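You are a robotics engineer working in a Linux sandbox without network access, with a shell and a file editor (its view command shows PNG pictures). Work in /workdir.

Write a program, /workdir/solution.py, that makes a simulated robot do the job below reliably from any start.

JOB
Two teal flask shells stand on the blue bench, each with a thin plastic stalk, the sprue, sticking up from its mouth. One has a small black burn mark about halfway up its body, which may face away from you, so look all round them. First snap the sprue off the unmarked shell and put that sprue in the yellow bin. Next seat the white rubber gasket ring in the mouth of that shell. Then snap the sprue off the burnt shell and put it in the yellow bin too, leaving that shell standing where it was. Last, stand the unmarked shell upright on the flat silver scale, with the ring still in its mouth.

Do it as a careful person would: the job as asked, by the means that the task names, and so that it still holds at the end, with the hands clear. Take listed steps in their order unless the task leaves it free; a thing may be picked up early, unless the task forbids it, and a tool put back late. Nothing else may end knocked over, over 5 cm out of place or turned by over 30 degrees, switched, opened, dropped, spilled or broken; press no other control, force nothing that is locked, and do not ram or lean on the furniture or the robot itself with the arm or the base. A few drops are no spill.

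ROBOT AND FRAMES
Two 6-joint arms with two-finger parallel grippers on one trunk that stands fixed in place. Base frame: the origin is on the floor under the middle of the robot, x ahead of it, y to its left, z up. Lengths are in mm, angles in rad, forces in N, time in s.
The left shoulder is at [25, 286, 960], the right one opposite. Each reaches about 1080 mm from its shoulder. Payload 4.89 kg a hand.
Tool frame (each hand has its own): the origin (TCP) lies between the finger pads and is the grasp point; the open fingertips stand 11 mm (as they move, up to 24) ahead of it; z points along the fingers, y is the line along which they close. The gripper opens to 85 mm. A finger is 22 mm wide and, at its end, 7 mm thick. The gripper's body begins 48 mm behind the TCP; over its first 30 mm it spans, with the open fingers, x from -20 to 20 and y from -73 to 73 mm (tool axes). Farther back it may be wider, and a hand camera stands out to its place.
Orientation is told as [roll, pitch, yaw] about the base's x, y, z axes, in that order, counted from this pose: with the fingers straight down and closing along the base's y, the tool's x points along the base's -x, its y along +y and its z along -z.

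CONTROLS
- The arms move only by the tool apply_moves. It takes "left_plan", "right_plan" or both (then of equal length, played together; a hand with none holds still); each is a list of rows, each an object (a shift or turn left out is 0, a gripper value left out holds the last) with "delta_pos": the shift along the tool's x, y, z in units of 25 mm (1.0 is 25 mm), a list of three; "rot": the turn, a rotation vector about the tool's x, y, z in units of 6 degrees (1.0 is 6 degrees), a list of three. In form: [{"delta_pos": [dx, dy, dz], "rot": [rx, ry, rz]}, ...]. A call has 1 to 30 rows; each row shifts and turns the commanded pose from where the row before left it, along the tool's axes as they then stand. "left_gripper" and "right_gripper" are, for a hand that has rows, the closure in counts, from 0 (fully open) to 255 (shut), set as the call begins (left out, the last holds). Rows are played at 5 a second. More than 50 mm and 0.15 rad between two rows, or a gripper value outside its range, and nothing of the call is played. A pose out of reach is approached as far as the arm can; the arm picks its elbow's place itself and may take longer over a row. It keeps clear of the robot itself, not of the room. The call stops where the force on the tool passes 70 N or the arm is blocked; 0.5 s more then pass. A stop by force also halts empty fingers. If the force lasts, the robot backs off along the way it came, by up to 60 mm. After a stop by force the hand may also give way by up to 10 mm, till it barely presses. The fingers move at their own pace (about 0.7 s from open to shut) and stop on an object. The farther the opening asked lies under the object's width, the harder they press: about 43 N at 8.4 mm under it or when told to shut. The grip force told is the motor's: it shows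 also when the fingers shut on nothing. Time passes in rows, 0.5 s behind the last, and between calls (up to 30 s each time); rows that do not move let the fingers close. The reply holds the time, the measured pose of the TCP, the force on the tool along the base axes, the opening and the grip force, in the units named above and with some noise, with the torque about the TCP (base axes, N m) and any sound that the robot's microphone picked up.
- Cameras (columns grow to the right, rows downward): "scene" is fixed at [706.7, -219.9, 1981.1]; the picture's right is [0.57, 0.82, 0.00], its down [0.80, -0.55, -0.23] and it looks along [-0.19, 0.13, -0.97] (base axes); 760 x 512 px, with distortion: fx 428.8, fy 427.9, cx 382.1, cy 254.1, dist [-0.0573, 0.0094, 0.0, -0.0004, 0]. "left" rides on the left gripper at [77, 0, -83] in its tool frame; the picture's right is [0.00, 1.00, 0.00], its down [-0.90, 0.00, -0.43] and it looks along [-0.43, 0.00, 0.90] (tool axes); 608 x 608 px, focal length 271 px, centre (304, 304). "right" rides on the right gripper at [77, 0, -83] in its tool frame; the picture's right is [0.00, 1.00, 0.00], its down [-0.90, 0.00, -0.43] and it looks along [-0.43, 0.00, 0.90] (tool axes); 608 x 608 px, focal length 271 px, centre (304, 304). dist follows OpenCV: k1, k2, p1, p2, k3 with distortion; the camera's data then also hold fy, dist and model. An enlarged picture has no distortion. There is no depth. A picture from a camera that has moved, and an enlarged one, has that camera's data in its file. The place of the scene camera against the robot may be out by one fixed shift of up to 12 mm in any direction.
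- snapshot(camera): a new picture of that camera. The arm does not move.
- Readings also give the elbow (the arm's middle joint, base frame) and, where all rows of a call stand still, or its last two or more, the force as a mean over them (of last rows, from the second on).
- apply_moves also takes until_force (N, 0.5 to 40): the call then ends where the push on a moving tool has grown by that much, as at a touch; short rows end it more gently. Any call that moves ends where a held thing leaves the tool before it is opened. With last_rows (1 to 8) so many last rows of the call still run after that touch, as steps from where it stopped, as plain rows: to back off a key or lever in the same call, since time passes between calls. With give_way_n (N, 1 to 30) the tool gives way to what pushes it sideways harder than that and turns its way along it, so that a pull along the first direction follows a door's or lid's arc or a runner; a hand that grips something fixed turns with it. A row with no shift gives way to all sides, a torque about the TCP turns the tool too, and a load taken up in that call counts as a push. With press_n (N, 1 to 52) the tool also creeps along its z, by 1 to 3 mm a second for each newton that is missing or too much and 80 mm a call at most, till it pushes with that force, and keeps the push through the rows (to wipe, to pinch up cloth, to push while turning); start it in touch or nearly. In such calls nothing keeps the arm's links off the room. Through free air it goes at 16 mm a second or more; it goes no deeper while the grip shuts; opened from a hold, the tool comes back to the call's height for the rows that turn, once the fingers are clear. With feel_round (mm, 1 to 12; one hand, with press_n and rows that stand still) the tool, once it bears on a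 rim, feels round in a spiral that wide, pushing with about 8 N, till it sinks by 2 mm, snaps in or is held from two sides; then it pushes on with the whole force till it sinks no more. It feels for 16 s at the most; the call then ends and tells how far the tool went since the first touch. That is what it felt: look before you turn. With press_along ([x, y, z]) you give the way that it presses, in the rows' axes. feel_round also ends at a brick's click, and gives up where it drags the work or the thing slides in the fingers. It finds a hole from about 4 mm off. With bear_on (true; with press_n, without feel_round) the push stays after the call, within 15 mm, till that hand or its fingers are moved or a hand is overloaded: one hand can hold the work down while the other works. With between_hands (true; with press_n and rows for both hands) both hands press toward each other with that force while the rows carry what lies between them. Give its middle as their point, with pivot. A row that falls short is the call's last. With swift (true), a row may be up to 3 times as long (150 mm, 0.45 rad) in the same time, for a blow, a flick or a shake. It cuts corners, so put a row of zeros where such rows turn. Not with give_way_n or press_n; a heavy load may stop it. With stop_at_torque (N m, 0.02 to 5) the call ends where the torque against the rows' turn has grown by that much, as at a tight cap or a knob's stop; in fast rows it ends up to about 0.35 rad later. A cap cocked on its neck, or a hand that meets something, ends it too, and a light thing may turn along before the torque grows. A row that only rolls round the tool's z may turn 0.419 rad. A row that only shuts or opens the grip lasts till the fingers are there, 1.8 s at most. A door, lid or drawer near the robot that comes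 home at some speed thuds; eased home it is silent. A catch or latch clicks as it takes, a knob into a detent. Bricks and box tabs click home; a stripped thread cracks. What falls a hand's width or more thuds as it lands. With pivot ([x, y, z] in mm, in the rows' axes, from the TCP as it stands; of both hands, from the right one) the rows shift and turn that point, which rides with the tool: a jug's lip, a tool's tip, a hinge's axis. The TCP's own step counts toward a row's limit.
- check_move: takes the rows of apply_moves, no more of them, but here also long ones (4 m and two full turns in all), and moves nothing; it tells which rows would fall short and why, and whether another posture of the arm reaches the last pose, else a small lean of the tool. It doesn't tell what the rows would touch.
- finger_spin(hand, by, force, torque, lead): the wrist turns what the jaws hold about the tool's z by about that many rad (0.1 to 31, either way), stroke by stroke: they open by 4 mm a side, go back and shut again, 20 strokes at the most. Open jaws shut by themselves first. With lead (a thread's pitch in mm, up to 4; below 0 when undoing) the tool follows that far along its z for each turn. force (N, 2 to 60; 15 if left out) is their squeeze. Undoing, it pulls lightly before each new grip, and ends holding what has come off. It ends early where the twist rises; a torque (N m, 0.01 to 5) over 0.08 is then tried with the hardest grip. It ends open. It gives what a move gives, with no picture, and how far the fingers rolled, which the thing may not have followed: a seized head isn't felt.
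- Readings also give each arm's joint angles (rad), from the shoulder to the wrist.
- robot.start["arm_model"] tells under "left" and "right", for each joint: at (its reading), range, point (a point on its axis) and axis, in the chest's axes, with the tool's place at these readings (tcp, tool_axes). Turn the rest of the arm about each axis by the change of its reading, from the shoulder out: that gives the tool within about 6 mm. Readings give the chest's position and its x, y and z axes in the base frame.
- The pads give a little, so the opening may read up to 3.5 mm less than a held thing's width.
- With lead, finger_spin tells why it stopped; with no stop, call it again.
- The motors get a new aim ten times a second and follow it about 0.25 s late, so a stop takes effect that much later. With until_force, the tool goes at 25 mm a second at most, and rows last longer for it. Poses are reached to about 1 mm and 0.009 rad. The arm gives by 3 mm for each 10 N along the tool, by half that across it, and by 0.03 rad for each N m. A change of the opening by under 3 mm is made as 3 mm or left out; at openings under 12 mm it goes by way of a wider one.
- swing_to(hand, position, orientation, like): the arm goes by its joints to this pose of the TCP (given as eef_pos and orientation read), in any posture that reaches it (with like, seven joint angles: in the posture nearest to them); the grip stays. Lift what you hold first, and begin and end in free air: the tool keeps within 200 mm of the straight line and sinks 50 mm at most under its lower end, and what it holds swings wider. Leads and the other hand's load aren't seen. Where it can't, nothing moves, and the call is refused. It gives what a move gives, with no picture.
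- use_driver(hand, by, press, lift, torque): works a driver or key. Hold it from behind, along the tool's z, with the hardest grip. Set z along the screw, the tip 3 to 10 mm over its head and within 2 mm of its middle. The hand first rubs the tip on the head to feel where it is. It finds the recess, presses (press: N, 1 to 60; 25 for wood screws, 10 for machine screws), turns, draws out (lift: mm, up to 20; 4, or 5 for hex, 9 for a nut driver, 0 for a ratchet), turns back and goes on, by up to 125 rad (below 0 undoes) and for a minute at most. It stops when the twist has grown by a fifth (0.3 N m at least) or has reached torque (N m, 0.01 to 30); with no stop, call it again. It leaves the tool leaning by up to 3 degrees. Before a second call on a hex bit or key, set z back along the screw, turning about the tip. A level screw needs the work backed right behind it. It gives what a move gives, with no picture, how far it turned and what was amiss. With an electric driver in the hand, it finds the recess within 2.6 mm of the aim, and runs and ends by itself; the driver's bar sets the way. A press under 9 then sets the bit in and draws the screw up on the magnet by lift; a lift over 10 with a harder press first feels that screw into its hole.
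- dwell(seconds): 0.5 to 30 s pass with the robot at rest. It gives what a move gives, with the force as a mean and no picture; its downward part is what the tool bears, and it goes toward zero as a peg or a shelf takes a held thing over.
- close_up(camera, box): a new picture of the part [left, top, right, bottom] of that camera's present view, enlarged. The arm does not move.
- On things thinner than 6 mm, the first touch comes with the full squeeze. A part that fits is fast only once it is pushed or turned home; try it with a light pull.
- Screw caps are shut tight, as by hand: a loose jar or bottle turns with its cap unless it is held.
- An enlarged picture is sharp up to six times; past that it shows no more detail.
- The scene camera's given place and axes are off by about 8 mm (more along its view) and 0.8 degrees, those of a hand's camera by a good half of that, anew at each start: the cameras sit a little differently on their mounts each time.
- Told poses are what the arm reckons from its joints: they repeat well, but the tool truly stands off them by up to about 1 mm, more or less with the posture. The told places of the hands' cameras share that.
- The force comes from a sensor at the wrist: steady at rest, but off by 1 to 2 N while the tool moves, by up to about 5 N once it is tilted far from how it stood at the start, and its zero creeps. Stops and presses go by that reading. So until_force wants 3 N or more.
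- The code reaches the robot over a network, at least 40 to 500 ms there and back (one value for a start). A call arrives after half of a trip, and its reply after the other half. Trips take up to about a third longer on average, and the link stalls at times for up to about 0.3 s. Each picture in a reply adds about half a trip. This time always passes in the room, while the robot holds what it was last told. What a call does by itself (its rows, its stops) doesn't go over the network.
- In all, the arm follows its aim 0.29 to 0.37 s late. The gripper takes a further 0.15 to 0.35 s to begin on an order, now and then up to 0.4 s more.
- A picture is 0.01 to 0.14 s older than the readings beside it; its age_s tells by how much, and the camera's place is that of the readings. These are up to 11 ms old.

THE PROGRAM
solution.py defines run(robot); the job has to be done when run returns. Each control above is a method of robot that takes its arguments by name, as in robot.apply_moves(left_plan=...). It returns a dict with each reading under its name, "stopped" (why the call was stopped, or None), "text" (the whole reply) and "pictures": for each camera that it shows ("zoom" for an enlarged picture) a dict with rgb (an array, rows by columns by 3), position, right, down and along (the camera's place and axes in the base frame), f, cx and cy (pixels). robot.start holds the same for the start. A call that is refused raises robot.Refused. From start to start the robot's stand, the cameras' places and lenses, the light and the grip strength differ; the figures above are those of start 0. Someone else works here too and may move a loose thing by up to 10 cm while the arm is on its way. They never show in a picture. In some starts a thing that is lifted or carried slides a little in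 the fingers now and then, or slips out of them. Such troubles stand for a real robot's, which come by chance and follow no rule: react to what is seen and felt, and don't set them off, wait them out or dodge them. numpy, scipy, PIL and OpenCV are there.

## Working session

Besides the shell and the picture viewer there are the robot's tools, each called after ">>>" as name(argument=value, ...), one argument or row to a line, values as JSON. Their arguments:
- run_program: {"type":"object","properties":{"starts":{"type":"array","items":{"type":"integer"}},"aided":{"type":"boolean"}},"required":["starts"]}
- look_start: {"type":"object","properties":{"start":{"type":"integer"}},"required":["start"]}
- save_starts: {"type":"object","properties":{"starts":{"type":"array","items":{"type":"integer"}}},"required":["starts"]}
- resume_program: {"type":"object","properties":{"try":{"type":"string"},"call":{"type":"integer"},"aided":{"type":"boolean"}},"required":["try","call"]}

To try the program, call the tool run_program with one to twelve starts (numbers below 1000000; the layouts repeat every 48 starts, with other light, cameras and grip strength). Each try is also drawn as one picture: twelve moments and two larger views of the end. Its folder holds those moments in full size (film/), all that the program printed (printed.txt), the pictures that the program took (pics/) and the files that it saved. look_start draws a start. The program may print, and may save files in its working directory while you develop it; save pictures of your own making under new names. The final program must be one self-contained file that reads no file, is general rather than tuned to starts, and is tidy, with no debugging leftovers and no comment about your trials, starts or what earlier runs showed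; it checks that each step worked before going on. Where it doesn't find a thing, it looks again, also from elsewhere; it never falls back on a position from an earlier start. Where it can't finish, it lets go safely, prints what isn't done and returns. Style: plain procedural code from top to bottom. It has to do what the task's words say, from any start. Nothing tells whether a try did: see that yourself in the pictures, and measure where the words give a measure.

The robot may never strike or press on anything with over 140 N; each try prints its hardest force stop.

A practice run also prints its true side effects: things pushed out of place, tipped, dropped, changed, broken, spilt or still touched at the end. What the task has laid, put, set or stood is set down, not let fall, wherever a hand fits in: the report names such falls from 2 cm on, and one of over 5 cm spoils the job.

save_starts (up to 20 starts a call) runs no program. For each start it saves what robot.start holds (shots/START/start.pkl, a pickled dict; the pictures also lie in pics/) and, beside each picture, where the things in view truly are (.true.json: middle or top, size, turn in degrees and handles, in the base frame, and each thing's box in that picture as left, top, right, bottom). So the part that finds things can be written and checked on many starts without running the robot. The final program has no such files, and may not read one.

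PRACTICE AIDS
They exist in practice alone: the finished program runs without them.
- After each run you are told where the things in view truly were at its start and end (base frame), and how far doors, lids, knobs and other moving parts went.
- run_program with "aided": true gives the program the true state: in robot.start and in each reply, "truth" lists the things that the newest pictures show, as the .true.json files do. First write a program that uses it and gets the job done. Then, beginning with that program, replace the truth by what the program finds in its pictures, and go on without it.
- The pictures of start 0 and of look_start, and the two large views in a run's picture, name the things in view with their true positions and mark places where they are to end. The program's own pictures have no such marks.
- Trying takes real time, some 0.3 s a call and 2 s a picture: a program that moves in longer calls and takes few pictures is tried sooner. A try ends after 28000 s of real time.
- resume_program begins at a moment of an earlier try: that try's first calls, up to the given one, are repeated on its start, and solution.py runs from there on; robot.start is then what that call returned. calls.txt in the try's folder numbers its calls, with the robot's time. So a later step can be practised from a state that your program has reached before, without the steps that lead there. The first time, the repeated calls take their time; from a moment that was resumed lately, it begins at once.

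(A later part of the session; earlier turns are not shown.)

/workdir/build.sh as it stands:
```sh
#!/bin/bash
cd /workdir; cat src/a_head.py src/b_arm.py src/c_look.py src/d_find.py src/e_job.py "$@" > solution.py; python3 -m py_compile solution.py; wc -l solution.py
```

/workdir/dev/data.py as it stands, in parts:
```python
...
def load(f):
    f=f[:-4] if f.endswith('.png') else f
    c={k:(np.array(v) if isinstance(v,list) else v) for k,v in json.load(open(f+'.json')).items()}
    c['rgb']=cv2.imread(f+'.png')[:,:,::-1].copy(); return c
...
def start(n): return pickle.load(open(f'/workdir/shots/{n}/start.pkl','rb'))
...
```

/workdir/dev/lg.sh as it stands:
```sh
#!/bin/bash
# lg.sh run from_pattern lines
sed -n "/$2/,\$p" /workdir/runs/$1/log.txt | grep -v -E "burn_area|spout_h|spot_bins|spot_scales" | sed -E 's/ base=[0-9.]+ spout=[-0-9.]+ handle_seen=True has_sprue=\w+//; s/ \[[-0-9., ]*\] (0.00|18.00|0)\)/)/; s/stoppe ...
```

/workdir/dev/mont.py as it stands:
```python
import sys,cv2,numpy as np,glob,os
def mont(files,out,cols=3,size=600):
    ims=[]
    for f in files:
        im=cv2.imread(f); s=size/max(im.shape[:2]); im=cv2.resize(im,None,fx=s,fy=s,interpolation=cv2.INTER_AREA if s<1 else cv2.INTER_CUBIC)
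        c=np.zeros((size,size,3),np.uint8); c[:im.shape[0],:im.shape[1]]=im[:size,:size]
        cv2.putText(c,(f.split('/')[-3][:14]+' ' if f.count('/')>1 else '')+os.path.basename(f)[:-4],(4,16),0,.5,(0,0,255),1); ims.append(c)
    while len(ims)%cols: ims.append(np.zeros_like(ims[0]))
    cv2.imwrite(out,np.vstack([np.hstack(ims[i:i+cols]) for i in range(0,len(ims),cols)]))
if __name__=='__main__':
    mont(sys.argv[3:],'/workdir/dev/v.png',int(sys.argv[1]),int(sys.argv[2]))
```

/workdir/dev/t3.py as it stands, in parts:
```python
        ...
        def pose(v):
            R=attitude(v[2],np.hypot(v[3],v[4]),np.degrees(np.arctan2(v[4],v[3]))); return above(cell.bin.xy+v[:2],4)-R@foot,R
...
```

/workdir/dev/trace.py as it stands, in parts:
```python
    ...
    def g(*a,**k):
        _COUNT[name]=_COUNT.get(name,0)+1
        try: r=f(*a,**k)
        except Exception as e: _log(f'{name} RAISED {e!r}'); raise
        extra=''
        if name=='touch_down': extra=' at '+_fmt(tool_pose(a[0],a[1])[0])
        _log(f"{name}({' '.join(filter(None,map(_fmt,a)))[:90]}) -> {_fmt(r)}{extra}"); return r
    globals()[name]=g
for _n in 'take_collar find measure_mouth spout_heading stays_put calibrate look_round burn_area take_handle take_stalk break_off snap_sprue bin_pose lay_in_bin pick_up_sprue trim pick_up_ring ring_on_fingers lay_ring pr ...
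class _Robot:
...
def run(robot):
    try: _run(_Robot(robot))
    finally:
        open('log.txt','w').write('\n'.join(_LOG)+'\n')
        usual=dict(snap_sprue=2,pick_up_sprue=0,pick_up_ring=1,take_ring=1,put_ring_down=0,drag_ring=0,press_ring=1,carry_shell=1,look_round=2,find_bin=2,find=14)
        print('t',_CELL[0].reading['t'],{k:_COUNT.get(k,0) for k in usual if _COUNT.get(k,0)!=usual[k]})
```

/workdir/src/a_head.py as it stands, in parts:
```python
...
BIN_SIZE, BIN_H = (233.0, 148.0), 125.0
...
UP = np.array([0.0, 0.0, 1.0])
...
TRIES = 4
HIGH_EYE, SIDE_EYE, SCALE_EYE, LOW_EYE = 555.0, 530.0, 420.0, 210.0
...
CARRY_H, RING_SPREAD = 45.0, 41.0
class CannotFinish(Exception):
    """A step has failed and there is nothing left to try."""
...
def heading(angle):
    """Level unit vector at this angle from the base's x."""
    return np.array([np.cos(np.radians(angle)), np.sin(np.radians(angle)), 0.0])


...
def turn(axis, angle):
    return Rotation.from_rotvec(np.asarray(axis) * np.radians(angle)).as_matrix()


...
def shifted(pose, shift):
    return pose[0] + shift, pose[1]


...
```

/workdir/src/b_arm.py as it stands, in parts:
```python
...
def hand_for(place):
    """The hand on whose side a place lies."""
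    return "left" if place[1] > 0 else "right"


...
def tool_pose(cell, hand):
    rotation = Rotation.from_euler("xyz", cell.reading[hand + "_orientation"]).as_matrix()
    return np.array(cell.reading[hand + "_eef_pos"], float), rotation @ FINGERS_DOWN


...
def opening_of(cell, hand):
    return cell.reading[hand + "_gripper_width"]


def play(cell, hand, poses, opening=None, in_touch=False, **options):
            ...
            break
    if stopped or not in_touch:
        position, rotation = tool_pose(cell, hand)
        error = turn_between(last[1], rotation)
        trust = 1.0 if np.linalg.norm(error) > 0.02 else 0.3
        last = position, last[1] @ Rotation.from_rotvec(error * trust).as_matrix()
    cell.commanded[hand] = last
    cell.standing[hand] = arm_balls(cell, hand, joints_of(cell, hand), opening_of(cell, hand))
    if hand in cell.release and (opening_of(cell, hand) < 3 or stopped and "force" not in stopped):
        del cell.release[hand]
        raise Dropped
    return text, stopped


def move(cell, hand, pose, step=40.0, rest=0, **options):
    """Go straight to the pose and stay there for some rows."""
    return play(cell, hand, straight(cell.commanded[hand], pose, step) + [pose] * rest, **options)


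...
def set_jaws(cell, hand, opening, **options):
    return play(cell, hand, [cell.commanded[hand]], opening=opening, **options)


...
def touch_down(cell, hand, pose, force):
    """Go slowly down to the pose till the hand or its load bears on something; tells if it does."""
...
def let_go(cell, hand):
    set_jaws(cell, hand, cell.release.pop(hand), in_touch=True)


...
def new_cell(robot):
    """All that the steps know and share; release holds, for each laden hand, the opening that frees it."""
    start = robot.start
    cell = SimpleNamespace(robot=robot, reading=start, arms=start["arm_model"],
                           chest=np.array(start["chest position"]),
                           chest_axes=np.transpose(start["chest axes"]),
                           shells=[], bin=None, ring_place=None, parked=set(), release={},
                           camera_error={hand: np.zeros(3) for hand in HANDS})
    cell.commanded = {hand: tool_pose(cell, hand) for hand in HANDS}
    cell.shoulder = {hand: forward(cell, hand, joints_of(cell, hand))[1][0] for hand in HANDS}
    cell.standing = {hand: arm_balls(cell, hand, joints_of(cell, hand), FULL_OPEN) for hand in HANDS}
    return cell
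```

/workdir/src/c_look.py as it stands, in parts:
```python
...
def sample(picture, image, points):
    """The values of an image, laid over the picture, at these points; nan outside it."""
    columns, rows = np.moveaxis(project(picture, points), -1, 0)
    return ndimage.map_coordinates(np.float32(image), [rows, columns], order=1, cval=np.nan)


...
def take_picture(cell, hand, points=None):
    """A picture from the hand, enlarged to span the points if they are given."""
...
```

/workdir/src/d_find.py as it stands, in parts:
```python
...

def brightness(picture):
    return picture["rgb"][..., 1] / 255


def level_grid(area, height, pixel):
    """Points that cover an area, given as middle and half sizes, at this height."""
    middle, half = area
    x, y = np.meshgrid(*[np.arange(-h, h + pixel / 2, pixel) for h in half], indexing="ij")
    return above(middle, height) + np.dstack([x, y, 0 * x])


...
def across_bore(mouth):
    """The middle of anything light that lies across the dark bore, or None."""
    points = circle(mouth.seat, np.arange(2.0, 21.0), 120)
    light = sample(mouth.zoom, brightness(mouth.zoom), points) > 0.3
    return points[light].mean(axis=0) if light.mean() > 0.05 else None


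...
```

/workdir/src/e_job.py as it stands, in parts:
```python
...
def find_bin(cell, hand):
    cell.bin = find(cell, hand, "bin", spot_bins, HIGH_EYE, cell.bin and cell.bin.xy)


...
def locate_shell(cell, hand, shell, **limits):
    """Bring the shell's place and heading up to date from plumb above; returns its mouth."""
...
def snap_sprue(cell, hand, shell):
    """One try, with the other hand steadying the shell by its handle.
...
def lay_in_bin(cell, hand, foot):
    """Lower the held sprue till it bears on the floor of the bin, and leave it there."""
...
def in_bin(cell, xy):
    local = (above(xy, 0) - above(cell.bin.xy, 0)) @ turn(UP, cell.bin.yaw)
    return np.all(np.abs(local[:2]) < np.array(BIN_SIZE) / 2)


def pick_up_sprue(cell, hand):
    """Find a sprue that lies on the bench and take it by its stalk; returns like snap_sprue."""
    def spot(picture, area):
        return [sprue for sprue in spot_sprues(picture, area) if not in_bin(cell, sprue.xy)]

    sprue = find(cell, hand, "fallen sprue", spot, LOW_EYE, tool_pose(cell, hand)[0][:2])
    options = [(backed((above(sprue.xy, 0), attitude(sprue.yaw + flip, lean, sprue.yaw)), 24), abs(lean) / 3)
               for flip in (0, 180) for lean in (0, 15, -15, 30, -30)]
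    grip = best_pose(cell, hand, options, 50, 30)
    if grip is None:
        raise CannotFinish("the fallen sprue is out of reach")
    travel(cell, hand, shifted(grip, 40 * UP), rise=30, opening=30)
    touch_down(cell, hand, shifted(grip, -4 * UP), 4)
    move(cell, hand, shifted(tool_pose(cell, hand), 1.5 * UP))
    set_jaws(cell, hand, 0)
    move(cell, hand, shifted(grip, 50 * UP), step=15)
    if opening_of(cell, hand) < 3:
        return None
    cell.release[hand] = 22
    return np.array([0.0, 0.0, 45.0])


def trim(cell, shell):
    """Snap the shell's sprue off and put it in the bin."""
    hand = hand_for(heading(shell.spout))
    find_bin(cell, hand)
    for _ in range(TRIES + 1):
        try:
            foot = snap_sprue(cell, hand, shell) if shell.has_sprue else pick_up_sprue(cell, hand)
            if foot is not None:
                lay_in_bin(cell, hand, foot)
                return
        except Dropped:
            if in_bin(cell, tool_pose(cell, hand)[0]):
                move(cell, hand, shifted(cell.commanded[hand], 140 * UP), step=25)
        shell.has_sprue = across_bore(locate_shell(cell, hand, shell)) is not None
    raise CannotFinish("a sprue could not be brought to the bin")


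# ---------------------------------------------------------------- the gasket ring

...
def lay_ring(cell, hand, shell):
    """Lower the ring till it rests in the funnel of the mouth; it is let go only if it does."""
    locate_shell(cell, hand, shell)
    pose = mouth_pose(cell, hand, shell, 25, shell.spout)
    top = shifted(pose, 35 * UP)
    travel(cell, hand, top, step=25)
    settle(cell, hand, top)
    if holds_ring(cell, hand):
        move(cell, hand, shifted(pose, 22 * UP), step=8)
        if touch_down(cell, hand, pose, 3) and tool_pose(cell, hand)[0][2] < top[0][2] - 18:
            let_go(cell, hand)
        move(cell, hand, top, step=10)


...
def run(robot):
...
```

```bash
cd /workdir; dev/lg.sh 026_start13 "plan_carry" 30 130; grep -h -E "lay_ring|touch_down.*109|ring_on_f|gasket_fit" runs/026_start{8,11,19}/log.txt | sed -E 's/ base=.*has_sprue=\w+//' | cut -c1-150 | uniq -f2 | head -24
```

```text
 361.6 c172 plan_carry(right {xy=[634.6, 250.8]} [886.5, -) -> (([634.6, 250.8, 1073.0],M),(([634.6, 250.8, 1118.0],M),([654.1, 24
 368.0 c174 stays_put(right {xy=[634.6, 250.8]}) -> True
 378.7 c181 take_collar(right ([634.6, 250.8, 1073.0],M)) -> True
 378.7 c182 !! ['stopped in row 6 (right hand): the held thing left the tool; the commanded pose is now the measured one']
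 378.7 c182    truth untrimmed flask shell [642.0, 248.0, 903.0] -91.0 0
 378.7 c182    truth gasket ring [642.0, 273.0, 1072.0] None None
 384.3 c184 carry_shell(right {xy=[657.7, 244.3]} [886.5, -) -> None
 389.9 c188 find(right shell 555.00 [657.7, 244.3] 347.00) -> {xy=[640.9, 272.5] yaw=0 score=0.79}
 389.9 c189 measure_mouth(right) -> {xy=[641.8, 272.7] radius=25.91}
 389.9 c189 gasket_fit({xy=[641.8, 272.7] radius=25.91}) -> {cover=1.00 xy=[642.0, 272.5] radius=30.79 misfit=0.32}
 389.9 c189 is_seated({xy=[641.8, 272.7] radius=25.91}) -> True
 389.9 c189 plan_carry(right {xy=[641.8, 272.7]} [886.5, -) -> (([641.8, 272.7, 1073.0],M),(([641.8, 272.7, 1118.0],M),([660.9, 26
 395.2 c191 stays_put(right {xy=[641.8, 272.7]}) -> True
 406.5 c198 take_collar(right ([641.8, 272.7, 1073.0],M)) -> True
 406.5 c199    truth untrimmed flask shell [846.0, 2.0, 947.0] -102.0 0
 406.5 c199    truth gasket ring [851.0, 26.0, 1116.0] None None
 413.4 c200    truth untrimmed flask shell [881.0, -164.0, 946.0] -106.0 0
 413.4 c200    truth gasket ring [888.0, -141.0, 1116.0] None None
 416.0 c201    truth gasket ring [886.0, -141.0, 1117.0] None None
 418.9 c203 !! ['stopped in row 12 (right hand): the force on the tool change']
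 418.9 c203    truth untrimmed flask shell [880.0, -163.0, 921.0] -106.0 0
 418.9 c203    truth gasket ring [887.0, -140.0, 1090.0] None None
 424.6 c205 touch_down(right ([886.5, -141.6, 1081.0],M) 4) -> True at [886.3, -141.1, 1091.6]
 429.1 c208 carry_shell(right {xy=[886.5, -141.1]} [886.5, ) -> None
 432.2 c210 find(right shell 573.00 [886.5, -141.1] 365.00) -> {xy=[886.0, -137.6] yaw=0 score=0.36}
 432.2 c211 measure_mouth(right) -> {xy=[886.6, -139.4] radius=25.96}
 432.2 c211 gasket_fit({xy=[886.6, -139.4] radius=25.96}) -> {cover=0.90 xy=[886.6, -139.5] radius=30.86 misfit=0.43}
 432.2 c211 is_seated({xy=[886.6, -139.4] radius=25.96}) -> True
 154.0 c70 gasket_fit({xy=[636.0, 250.7] radius=26.94}) -> {cover=0.00 xy=[635.8, 250.4] radius=29.42 misfit=2.33}
 178.4 c82 ring_on_fingers(pic ([699.9, 450.3, 778.4],M)) -> True
 190.9 c87 ring_on_fingers(pic ([636.1, 250.1, 1127.1],M)) -> True
 198.0 c92 touch_down(left ([636.1, 250.3, 1092.0],M) 3) -> True at [636.2, 250.2, 1106.3]
 201.2 c94 lay_ring(left {xy=[636.1, 250.3]}) -> None
 203.4 c97 gasket_fit({xy=[640.7, 248.8] radius=26.43}) -> {cover=1.00 xy=[640.1, 248.6] radius=32.32 misfit=0.58}
 253.6 c126 gasket_fit({xy=[633.5, 250.2] radius=25.49}) -> {cover=1.00 xy=[633.5, 250.0] radius=30.57 misfit=0.22}
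 342.6 c165 gasket_fit({xy=[632.7, 250.6] radius=25.62}) -> {cover=1.00 xy=[632.7, 250.2] radius=30.63 misfit=0.15}
 378.6 c183 touch_down(right ([889.2, -139.2, 1081.0],M) 4) -> True at [888.7, -139.1, 1091.7]
 386.7 c189 gasket_fit({xy=[888.1, -139.0] radius=25.32}) -> {cover=1.00 xy=[887.9, -139.3] radius=30.68 misfit=0.47}
 152.7 c73 gasket_fit({xy=[584.4, 201.1] radius=27.09}) -> {cover=0.00 xy=[584.4, 199.6] radius=28.51 misfit=1.43}
 176.5 c85 ring_on_fingers(pic ([649.1, 401.3, 778.6],M)) -> True
 189.7 c91 ring_on_fingers(pic ([584.0, 200.9, 1127.1],M)) -> True
 196.4 c96 touch_down(left ([584.3, 201.3, 1092.0],M) 3) -> True at [585.4, 201.4, 1105.9]
 199.4 c98 lay_ring(left {xy=[584.3, 201.3]}) -> None
 201.6 c101 gasket_fit({xy=[583.1, 201.2] radius=27.75}) -> {cover=1.00 xy=[583.4, 201.1] radius=33.30 misfit=0.22}
 239.8 c122 gasket_fit({xy=[583.7, 202.4] radius=25.79}) -> {cover=1.00 xy=[583.7, 202.4] radius=30.81 misfit=0.25}
 324.7 c163 gasket_fit({xy=[584.2, 201.0] radius=25.62}) -> {cover=1.00 xy=[584.1, 200.8] radius=30.74 misfit=0.11}
 359.0 c181 touch_down(right ([838.8, -191.7, 1081.0],M) 4) -> True at [839.2, -192.0, 1092.3]
 366.3 c187 gasket_fit({xy=[839.7, -191.7] radius=25.73}) -> {cover=1.00 xy=[839.6, -192.0] radius=30.77 misfit=0.13}
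 146.0 c71 gasket_fit({xy=[632.8, 151.7] radius=27.15}) -> {cover=0.00 xy=[632.6, 150.2] radius=28.47 misfit=1.78}
 171.3 c84 ring_on_fingers(pic ([699.1, 350.1, 778.2],M)) -> True
 186.6 c92 ring_on_fingers(pic ([632.8, 151.4, 1126.7],M)) -> True
 193.1 c97 touch_down(left ([632.8, 151.5, 1092.0],M) 3) -> True at [632.8, 151.0, 1106.9]
```

View /workdir/runs/026_start13/film.png

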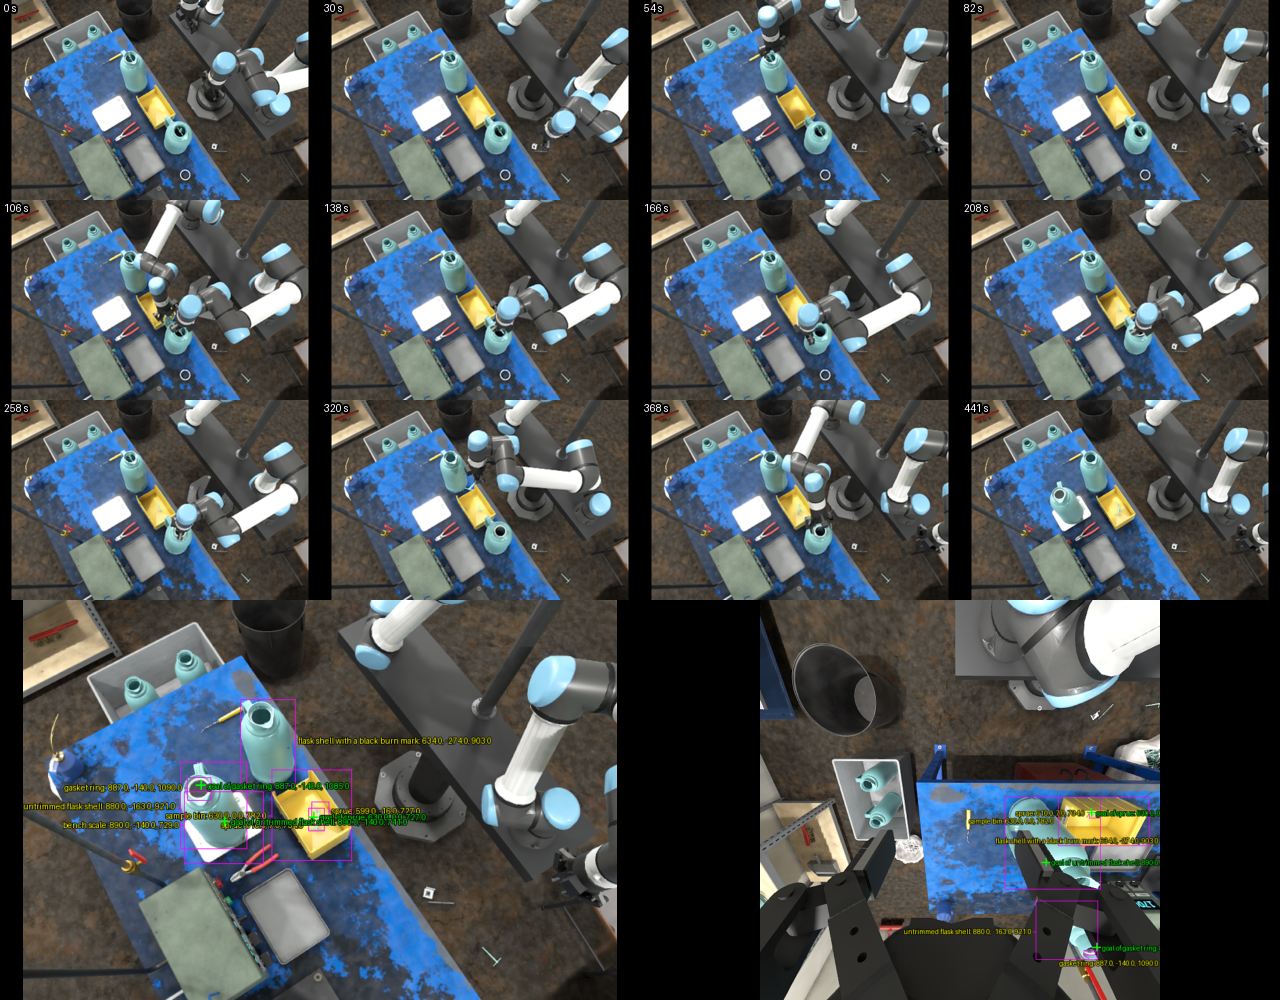

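```bash
cd /workdir; python3 - <<'E'
import glob,json,numpy as np,subprocess
fs=[]
for n in (8,11,17,19):
    P=sorted(glob.glob(f'runs/026_start{n}/pics/*.json'))
    for i,f in enumerate(P):
        if 'true' in f: continue
        c=json.load(open(f))
        if f.endswith('left.json') and abs(c['position'][2]-1210)<4 and c['position'][1]>100 and int(f.split('/')[-1][:3])>90:
            z=[g for g in P[i:] if g.endswith('zoom.json')][0]
            fs.append((f[:-4]+'png',z[:-4]+'png')); break
subprocess.run(['python3','dev/mont.py','4','380']+[a for a,b in fs]+[b for a,b in fs])
E
```

```text
(no output)
```

View /workdir/dev/v.png

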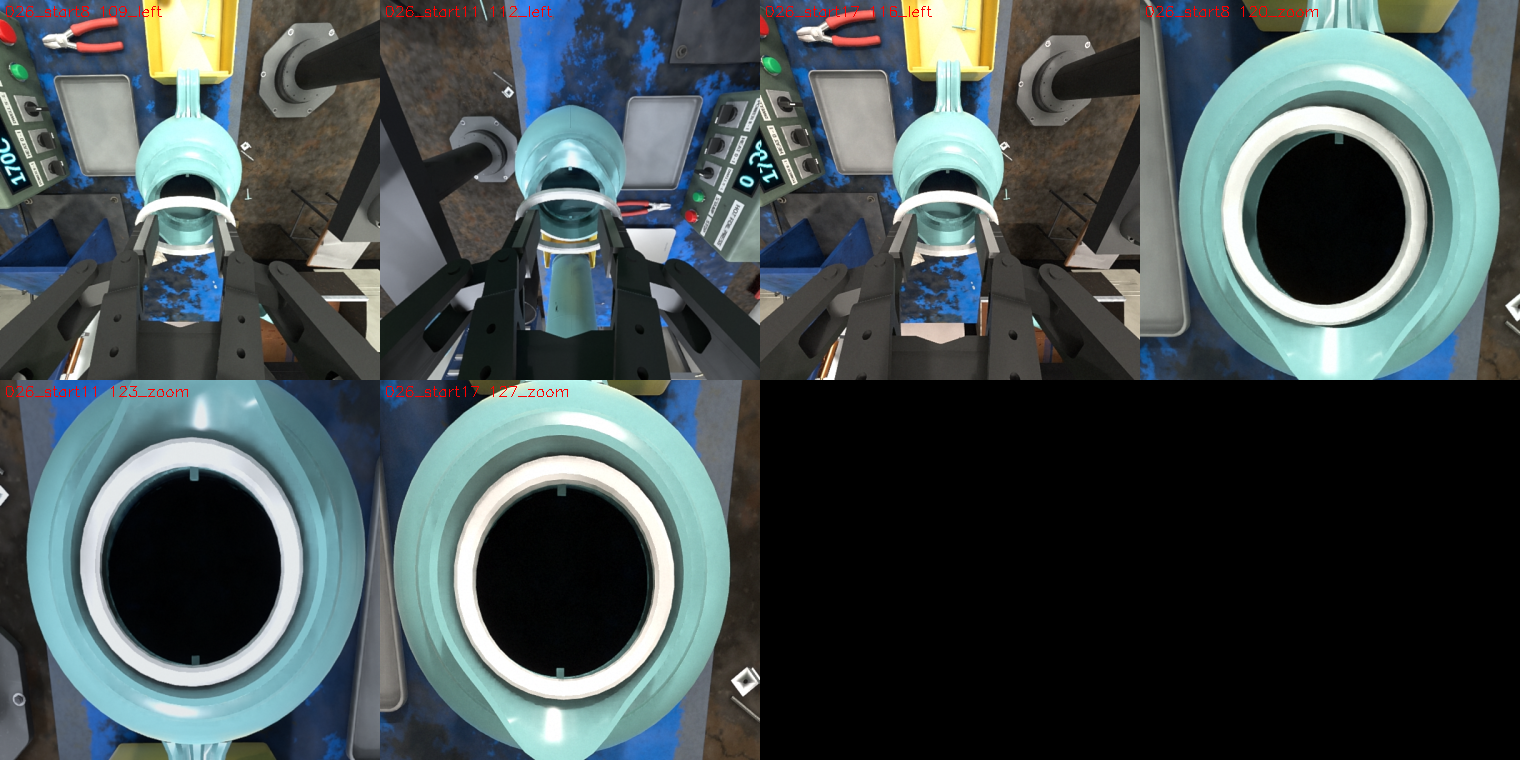

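```bash
cd /workdir; python3 - <<'E'
p='src/e_job.py'; s=open(p).read()
s=s.replace('''        if touch_down(cell, hand, pose, 3) and tool_pose(cell, hand)[0][2] < top[0][2] - 18:
            let_go(cell, hand)
''','''        move(cell, hand, shifted(pose, 17 * UP), step=3, until_force=4)
        set_jaws(cell, hand, RING_SPREAD - 4)
        touch_down(cell, hand, pose, 3)
        if tool_pose(cell, hand)[0][2] < pose[0][2] + 15:
            let_go(cell, hand)
''')
a=s.index('def trim'); b=s.index('# ---------------------------------------------------------------- the gasket ring')
s=s[:a]+'''def look_in_bin(cell, hand):
    """Find the bin; returns how much of its floor (mm2) is covered by sprues."""
    find_bin(cell, hand)
    floor = level_grid(((0, 0), np.array(BIN_SIZE) / 2 - 8), 5, 1.0) @ turn(UP, cell.bin.yaw).T + [*cell.bin.xy, 0]
    zoom = take_picture(cell, hand, floor)
    return np.sum(sample(zoom, sprue_on_yellow(zoom), floor) > 0.5)


def trim(cell, shell):
    """Snap the shell's sprue off and put it in the bin."""
    hand = hand_for(heading(shell.spout))
    covered = look_in_bin(cell, hand)
    for _ in range(TRIES + 2):
        try:
            foot = snap_sprue(cell, hand, shell) if shell.has_sprue else pick_up_sprue(cell, hand)
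            if foot is not None:
                lay_in_bin(cell, hand, foot)
        except Dropped:
            if in_bin(cell, cell.dropped_at):
                move(cell, hand, shifted(cell.commanded[hand], 140 * UP), step=25)
        if not shell.has_sprue and look_in_bin(cell, hand) > covered + 120:
            return
        shell.has_sprue = across_bore(locate_shell(cell, hand, shell)) is not None
    raise CannotFinish("a sprue could not be brought to the bin")


'''+s[b:]
s=s.replace('''spot, LOW_EYE, tool_pose(cell, hand)[0][:2])''','''spot, LOW_EYE, cell.dropped_at)''')
open(p,'w').write(s)
p='src/b_arm.py'; s=open(p).read()
s=s.replace('''(opening_of(cell, hand) < 3 or stopped and "force" not in stopped):
        del cell.release[hand]
''','''(opening_of(cell, hand) < 3 or "left the tool" in (stopped or "")):
        del cell.release[hand]
        cell.dropped_at = last[0][:2]
''').replace("ring_place=None, parked","ring_place=None, dropped_at=None,\n                           parked")
open(p,'w').write(s)
p='src/d_find.py'; s=open(p).read()
s=s.replace('''def brightness(picture):''','''def sprue_on_yellow(picture):
    red, _, blue = np.float32(cv2.split(picture["rgb"]))
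    return blue > 0.85 * red


def brightness(picture):''')
open(p,'w').write(s)
p='dev/trace.py'; s=open(p).read()
s=s.replace('across_bore take_ring','look_in_bin across_bore take_ring').replace("find_bin=2,find=14","find_bin=4,find=16")
open(p,'w').write(s)
E
cat > dev/f1.py <<'E'

# fault: drop the sprue part of the way to the bin
_play=play; _armed=[True]
def play(cell,hand,poses,opening=None,in_touch=False,**o):
    if _armed[0] and hand in cell.release and len(poses)>4:
        _armed[0]=False
        frac=[0.15,0.3,0.45,0.6,0.8,0.38][int(abs(cell.robot.start['left_eef_pos'][0])*10)%6]
        del cell.release[hand]
        _play(cell,hand,poses[:max(1,int(len(poses)*frac))]); p=tool_pose(cell,hand)[0]
        _play(cell,hand,[cell.commanded[hand]]*3,opening=20); _play(cell,hand,[cell.commanded[hand]],opening=0)
        r=cell.robot.snapshot(camera='scene')
        print('dropped',frac,p,[t['centre'] for t in r['truth'] if t['name']=='sprue'])
        cell.dropped_at=p[:2]; raise Dropped
    return _play(cell,hand,poses,opening,in_touch,**o)
def seat_gasket(cell,shell): raise CannotFinish('TRIMMED')
E
./build.sh dev/f1.py dev/trace.py; python3 - <<'E'
import pickle
print([(n,int(abs(pickle.load(open(f'/workdir/shots/{n}/start.pkl','rb'))['left_eef_pos'][0])*10)%6) for n in range(20,40)])
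E
```

```text
1339 solution.py
[(20, 5), (21, 2), (22, 1), (23, 3), (24, 3), (25, 2), (26, 5), (27, 2), (28, 4), (29, 4), (30, 4), (31, 4), (32, 4), (33, 1), (34, 2), (35, 5), (36, 1), (37, 3), (38, 2), (39, 3)]
```

>>> run_program(
  starts=[20,21,22,23,28],
  aided=true,
)

```text
start 20: the program ran to its end; ended at 145 s after 66 calls; force stops 0; side effects: none; picture: runs/027_start20/film.png
truly, at the start (base frame, mm): untrimmed flask shell middle [585.0, 126.0, 903.0], turned -90.0 degrees; sprue middle [585.0, 150.0, 1102.0], turned -90.0 degrees; sample bin middle [580.0, -100.0, 782.0], turned 0.0 degrees; gasket ring middle [650.0, 350.0, 723.0]; shell top [585.0, 150.0, 1067.0], turned -90.0 degrees; flask shell with a black burn mark middle [585.0, -374.0, 903.0], turned -90.0 degrees; sprue middle [585.0, -350.0, 1102.0], turned -90.0 degrees; bench scale middle [840.0, -240.0, 729.0], turned -90.0 degrees
truly, at the end (base frame, mm): untrimmed flask shell middle [586.0, 125.0, 903.0], turned -91.0 degrees; sprue middle [566.0, -144.0, 727.0], turned 107.0 degrees; sample bin middle [580.0, -100.0, 782.0], turned 0.0 degrees; gasket ring middle [650.0, 350.0, 723.0]; shell top [586.0, 149.0, 1067.0], turned -91.0 degrees; flask shell with a black burn mark middle [585.0, -374.0, 903.0], turned -90.0 degrees; sprue middle [585.0, -350.0, 1102.0], turned -90.0 degrees; bench scale middle [840.0, -240.0, 729.0], turned -90.0 degrees
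truly, parts that move: power switch of the foil press turns from 0 (shut) to 90 (open) degrees: 90 at the start, 90 to 90 on the way, 90 at the end; air valve of the foil press turns from 90 (shut) to 0 (open) degrees: 0 at the start, 0 to 0 on the way, 0 at the end; bench scale tare button slides from 0 (shut) to 2 (open) mm: -0 at the start, -0 to -0 on the way, -0 at the end; stamp button of the foil press slides from 0 (shut) to 6 (open) mm: -0 at the start, -0 to -0 on the way, -0 at the end; dwell switch of the foil press turns from 0 (shut) to 90 (open) degrees: 0 at the start, 0 to 0 on the way, 0 at the end; stop button of the foil press slides from 0 (shut) to 6 (open) mm: -0 at the start, -0 to -0 on the way, -0 at the end; heat switch of the foil press turns from 0 (shut) to 90 (open) degrees: 90 at the start, 90 to 90 on the way, 90 at the end
c 58 ['heard: thud']
dropped 0.38 [5.975e+02 7.000e-01 1.243e+03] [[566.0, -144.0, 727.0], [585.0, -350.0, 1102.0]]
Stopped because TRIMMED: the ring is not seated; the burnt shell's sprue is not in the bin; the unmarked shell is not on the scale.
t 145.0 {'snap_sprue': 1, 'pick_up_ring': 0, 'take_ring': 0, 'press_ring': 0, 'carry_shell': 0, 'find_bin': 2, 'find': 6}

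start 21: the program ran to its end; ended at 154 s after 67 calls; force stops 0; side effects: shell/sprue was dropped, not set down; sprue was let fall 43 cm into its place; picture: runs/027_start21/film.png
truly, at the start (base frame, mm): untrimmed flask shell middle [585.0, 176.0, 903.0], turned -90.0 degrees; sprue middle [585.0, 200.0, 1102.0], turned -90.0 degrees; sample bin middle [580.0, -50.0, 782.0], turned 0.0 degrees; gasket ring middle [650.0, 400.0, 723.0]; shell top [585.0, 200.0, 1067.0], turned -90.0 degrees; flask shell with a black burn mark middle [585.0, -324.0, 903.0], turned -90.0 degrees; sprue middle [585.0, -300.0, 1102.0], turned -90.0 degrees; bench scale middle [840.0, -190.0, 729.0], turned -90.0 degrees
truly, at the end (base frame, mm): untrimmed flask shell middle [585.0, 175.0, 903.0], turned -91.0 degrees; sprue middle [609.0, -53.0, 727.0], turned -147.0 degrees; sample bin middle [580.0, -50.0, 782.0], turned 0.0 degrees; gasket ring middle [650.0, 400.0, 723.0]; shell top [585.0, 199.0, 1067.0], turned -91.0 degrees; flask shell with a black burn mark middle [585.0, -324.0, 903.0], turned -90.0 degrees; sprue middle [585.0, -300.0, 1102.0], turned -90.0 degrees; bench scale middle [840.0, -190.0, 729.0], turned -90.0 degrees
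truly, parts that move: power switch of the foil press turns from 0 (shut) to 90 (open) degrees: 90 at the start, 90 to 90 on the way, 90 at the end; air valve of the foil press turns from 90 (shut) to 0 (open) degrees: 0 at the start, 0 to 0 on the way, 0 at the end; stamp button of the foil press slides from 0 (shut) to 6 (open) mm: -0 at the start, -0 to -0 on the way, -0 at the end; dwell switch of the foil press turns from 0 (shut) to 90 (open) degrees: 0 at the start, 0 to 0 on the way, 0 at the end; stop button of the foil press slides from 0 (shut) to 6 (open) mm: -0 at the start, -0 to -0 on the way, -0 at the end; bench scale tare button slides from 0 (shut) to 2 (open) mm: -0 at the start, -0 to -0 on the way, -0 at the end; heat switch of the foil press turns from 0 (shut) to 90 (open) degrees: 90 at the start, 90 to 90 on the way, 90 at the end
c 59 ['heard: thud']
dropped 0.45 [ 586.    15.4 1235.8] [[609.0, -53.0, 727.0], [585.0, -300.0, 1102.0]]
Stopped because TRIMMED: the ring is not seated; the burnt shell's sprue is not in the bin; the unmarked shell is not on the scale.
t 153.4 {'snap_sprue': 1, 'pick_up_ring': 0, 'take_ring': 0, 'press_ring': 0, 'carry_shell': 0, 'find_bin': 2, 'find': 6}

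start 22: the program ran to its end; ended at 154 s after 78 calls; force stops 0; side effects: shell/sprue was dropped, not set down; sprue was let fall 41 cm into its place; picture: runs/027_start22/film.png
truly, at the start (base frame, mm): untrimmed flask shell middle [635.0, 176.0, 903.0], turned -90.0 degrees; sprue middle [635.0, 200.0, 1102.0], turned -90.0 degrees; sample bin middle [630.0, -50.0, 782.0], turned 0.0 degrees; gasket ring middle [700.0, 400.0, 723.0]; shell top [635.0, 200.0, 1067.0], turned -90.0 degrees; flask shell with a black burn mark middle [635.0, -324.0, 903.0], turned -90.0 degrees; sprue middle [635.0, -300.0, 1102.0], turned -90.0 degrees; bench scale middle [890.0, -190.0, 729.0], turned -90.0 degrees
truly, at the end (base frame, mm): untrimmed flask shell middle [635.0, 176.0, 903.0], turned -90.0 degrees; sprue middle [736.0, 195.0, 723.0], turned 158.0 degrees; sample bin middle [630.0, -50.0, 782.0], turned 0.0 degrees; gasket ring middle [700.0, 400.0, 723.0]; shell top [634.0, 200.0, 1067.0], turned -90.0 degrees; flask shell with a black burn mark middle [635.0, -324.0, 903.0], turned -90.0 degrees; sprue middle [635.0, -300.0, 1102.0], turned -90.0 degrees; bench scale middle [890.0, -190.0, 729.0], turned -90.0 degrees
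truly, parts that move: power switch of the foil press turns from 0 (shut) to 90 (open) degrees: 90 at the start, 90 to 90 on the way, 90 at the end; air valve of the foil press turns from 90 (shut) to 0 (open) degrees: 0 at the start, 0 to 0 on the way, 0 at the end; bench scale tare button slides from 0 (shut) to 2 (open) mm: -0 at the start, -0 to -0 on the way, -0 at the end; stamp button of the foil press slides from 0 (shut) to 6 (open) mm: -0 at the start, -0 to -0 on the way, -0 at the end; dwell switch of the foil press turns from 0 (shut) to 90 (open) degrees: 0 at the start, 0 to 0 on the way, 0 at the end; stop button of the foil press slides from 0 (shut) to 6 (open) mm: -0 at the start, -0 to -0 on the way, -0 at the end; heat switch of the foil press turns from 0 (shut) to 90 (open) degrees: 90 at the start, 90 to 90 on the way, 90 at the end
c 64 ['heard: thud, thud, thud']
dropped 0.3 [ 648.7   89.1 1240.5] [[736.0, 195.0, 723.0], [635.0, -300.0, 1102.0]]
Stopped because the fallen sprue is out of reach: the unmarked shell's sprue is not in the bin; the ring is not seated; the burnt shell's sprue is not in the bin; the unmarked shell is not on the scale.
t 154.0 {'snap_sprue': 1, 'pick_up_sprue': 1, 'pick_up_ring': 0, 'take_ring': 0, 'press_ring': 0, 'carry_shell': 0, 'find_bin': 2, 'find': 8}

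start 23: the program ran to its end; ended at 160 s after 74 calls; force stops 0; side effects: shell/sprue was dropped, not set down; sprue was let fall 42 cm into its place; picture: runs/027_start23/film.png
truly, at the start (base frame, mm): untrimmed flask shell middle [635.0, 226.0, 903.0], turned -90.0 degrees; sprue middle [635.0, 250.0, 1102.0], turned -90.0 degrees; sample bin middle [630.0, 0.0, 782.0], turned 0.0 degrees; gasket ring middle [700.0, 450.0, 723.0]; shell top [635.0, 250.0, 1067.0], turned -90.0 degrees; flask shell with a black burn mark middle [635.0, -274.0, 903.0], turned -90.0 degrees; sprue middle [635.0, -250.0, 1102.0], turned -90.0 degrees; bench scale middle [890.0, -140.0, 729.0], turned -90.0 degrees
truly, at the end (base frame, mm): untrimmed flask shell middle [636.0, 226.0, 903.0], turned -89.0 degrees; sprue middle [603.0, -41.0, 727.0], turned 164.0 degrees; sample bin middle [630.0, 0.0, 782.0], turned 0.0 degrees; gasket ring middle [700.0, 450.0, 723.0]; shell top [636.0, 250.0, 1067.0], turned -89.0 degrees; flask shell with a black burn mark middle [635.0, -274.0, 903.0], turned -90.0 degrees; sprue middle [635.0, -250.0, 1102.0], turned -90.0 degrees; bench scale middle [890.0, -140.0, 729.0], turned -90.0 degrees
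truly, parts that move: power switch of the foil press turns from 0 (shut) to 90 (open) degrees: 90 at the start, 90 to 90 on the way, 90 at the end; air valve of the foil press turns from 90 (shut) to 0 (open) degrees: 0 at the start, 0 to 0 on the way, 0 at the end; bench scale tare button slides from 0 (shut) to 2 (open) mm: -0 at the start, -0 to -0 on the way, -0 at the end; stamp button of the foil press slides from 0 (shut) to 6 (open) mm: -0 at the start, -0 to -0 on the way, -0 at the end; dwell switch of the foil press turns from 0 (shut) to 90 (open) degrees: 0 at the start, 0 to 0 on the way, 0 at the end; stop button of the foil press slides from 0 (shut) to 6 (open) mm: -0 at the start, -0 to -0 on the way, -0 at the end; heat switch of the foil press turns from 0 (shut) to 90 (open) degrees: 90 at the start, 90 to 90 on the way, 90 at the end
c 66 ['heard: thud, thud']
dropped 0.6 [ 622.3    3.5 1213.2] [[603.0, -41.0, 727.0], [635.0, -250.0, 1102.0]]
Stopped because TRIMMED: the ring is not seated; the burnt shell's sprue is not in the bin; the unmarked shell is not on the scale.
t 160.1 {'snap_sprue': 1, 'pick_up_ring': 0, 'take_ring': 0, 'press_ring': 0, 'carry_shell': 0, 'find_bin': 2, 'find': 6}

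start 28: the program ran to its end; ended at 390 s after 138 calls; force stops 0; side effects: shell/sprue was dropped, not set down; sprue was let fall 29 cm into its place; picture: runs/027_start28/film.png
truly, at the start (base frame, mm): untrimmed flask shell middle [635.0, 226.0, 903.0], turned -90.0 degrees; sprue middle [635.0, 250.0, 1102.0], turned -90.0 degrees; sample bin middle [630.0, 0.0, 782.0], turned 0.0 degrees; gasket ring middle [700.0, 450.0, 723.0]; shell top [635.0, 250.0, 1067.0], turned -90.0 degrees; flask shell with a black burn mark middle [635.0, -274.0, 903.0], turned -90.0 degrees; sprue middle [635.0, -250.0, 1102.0], turned -90.0 degrees; bench scale middle [890.0, -140.0, 729.0], turned -90.0 degrees
truly, at the end (base frame, mm): untrimmed flask shell middle [635.0, 226.0, 903.0], turned -90.0 degrees; sprue middle [602.0, -33.0, 727.0], turned 161.0 degrees; sample bin middle [630.0, 0.0, 782.0], turned 0.0 degrees; gasket ring middle [700.0, 450.0, 723.0]; shell top [635.0, 250.0, 1067.0], turned -90.0 degrees; flask shell with a black burn mark middle [635.0, -274.0, 903.0], turned -90.0 degrees; sprue middle [635.0, -250.0, 1102.0], turned -90.0 degrees; bench scale middle [890.0, -140.0, 729.0], turned -90.0 degrees
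truly, parts that move: power switch of the foil press turns from 0 (shut) to 90 (open) degrees: 90 at the start, 90 to 90 on the way, 90 at the end; air valve of the foil press turns from 90 (shut) to 0 (open) degrees: 0 at the start, 0 to 0 on the way, 0 at the end; bench scale tare button slides from 0 (shut) to 2 (open) mm: -0 at the start, -0 to -0 on the way, -0 at the end; stamp button of the foil press slides from 0 (shut) to 6 (open) mm: -0 at the start, -0 to -0 on the way, -0 at the end; dwell switch of the foil press turns from 0 (shut) to 90 (open) degrees: 0 at the start, 0 to 0 on the way, 0 at the end; stop button of the foil press slides from 0 (shut) to 6 (open) mm: -0 at the start, -0 to -0 on the way, -0 at the end; heat switch of the foil press turns from 0 (shut) to 90 (open) degrees: 90 at the start, 90 to 90 on the way, 90 at the end; heated die of the foil press slides from 0 (shut) to 56 (open) mm: -0 at the start, -0 to -0 on the way, -0 at the end
c 67 ['heard: thud']
dropped 0.8 [ 621.6    3.5 1067.9] [[602.0, -33.0, 727.0], [635.0, -250.0, 1102.0]]
Stopped because the fallen sprue was not found: the unmarked shell's sprue is not in the bin; the ring is not seated; the burnt shell's sprue is not in the bin; the unmarked shell is not on the scale.
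t 389.8 {'snap_sprue': 1, 'pick_up_sprue': 1, 'pick_up_ring': 0, 'take_ring': 0, 'press_ring': 0, 'carry_shell': 0, 'find_bin': 2, 'find': 8}
```

```bash
cd /workdir; grep -H -E "look_in_bin|spot_sprues" runs/027_start*/log.txt | cut -c6-200 | head -18; python3 - <<'E'
import glob,json,numpy as np,subprocess
fs=[]
for n,k in ((28,(-2,-3)),(20,(-1,)),(23,(-1,)),(22,(-2,))):
    Z=sorted(glob.glob(f'runs/027_start{n}/pics/*_zoom.png')); fs+=[Z[i] for i in k]
fs+=sorted(glob.glob('runs/027_start22/pics/*_left.png'))[-3:]
subprocess.run(['python3','dev/mont.py','4','380']+fs)
E
```

```text
027_start20/log.txt:  85.6 c39 look_in_bin(left) -> 0
027_start20/log.txt: 137.6 c64 look_in_bin(left) -> 597
027_start21/log.txt:  90.1 c39 look_in_bin(left) -> 0
027_start21/log.txt: 145.8 c65 look_in_bin(left) -> 533
027_start22/log.txt:  84.8 c41 look_in_bin(left) -> 0
027_start22/log.txt: 135.9 c69 look_in_bin(left) -> 0
027_start22/log.txt: 141.3 c74 spot_sprues(pic ([648.7, 89.1],(335.25,335.25))) -> ({xy=[736.4, 190.4] yaw=246 score=0.69},{xy=[792.0, -199.6] yaw=270 score=0.68},{xy=[780.0, 217.4] yaw=354 score
027_start22/log.txt: 146.3 c76 spot_sprues(pic ([736.4, 190.4],(335.25,335.25))) -> ({xy=[735.7, 191.1] yaw=246 score=0.99},{xy=[782.2, 213.6] yaw=348 score=0.51})
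027_start23/log.txt:  87.9 c39 look_in_bin(left) -> 3694
027_start23/log.txt: 152.8 c72 look_in_bin(left) -> 6331
027_start28/log.txt:  91.1 c43 look_in_bin(left) -> 3001
027_start28/log.txt: 150.4 c73 look_in_bin(left) -> 2557
027_start28/log.txt: 159.7 c78 spot_sprues(pic ([621.6, 3.5],(335.25,335.25))) -> ({xy=[817.4, -189.2] yaw=234 score=0.53})
027_start28/log.txt: 174.0 c81 spot_sprues(pic ([817.4, -189.2],(335.25,335.25))) -> ({xy=[867.6, -223.0] yaw=0 score=0.60})
027_start28/log.txt: 187.6 c84 spot_sprues(pic ((750.00,0.00),(330.00,720.00))) -> ({xy=[625.5, -174.0] yaw=186 score=0.65},{xy=[604.5, -292.5] yaw=84 score=0.61},{xy=[597.0, -709.5] yaw=180 scor
027_start28/log.txt: 197.9 c86 spot_sprues(pic ([625.5, -174.0],(335.25,335.25))) -> ({xy=[645.8, -333.8] yaw=270 score=0.81})
027_start28/log.txt: 203.4 c88 spot_sprues(pic ([645.8, -333.8],(335.25,335.25))) -> ({xy=[616.5, -169.5] yaw=90 score=0.77})
027_start28/log.txt: 208.4 c90 spot_sprues(pic ([616.5, -169.5],(335.25,335.25))) -> ({xy=[660.8, -344.2] yaw=270 score=0.77})
```

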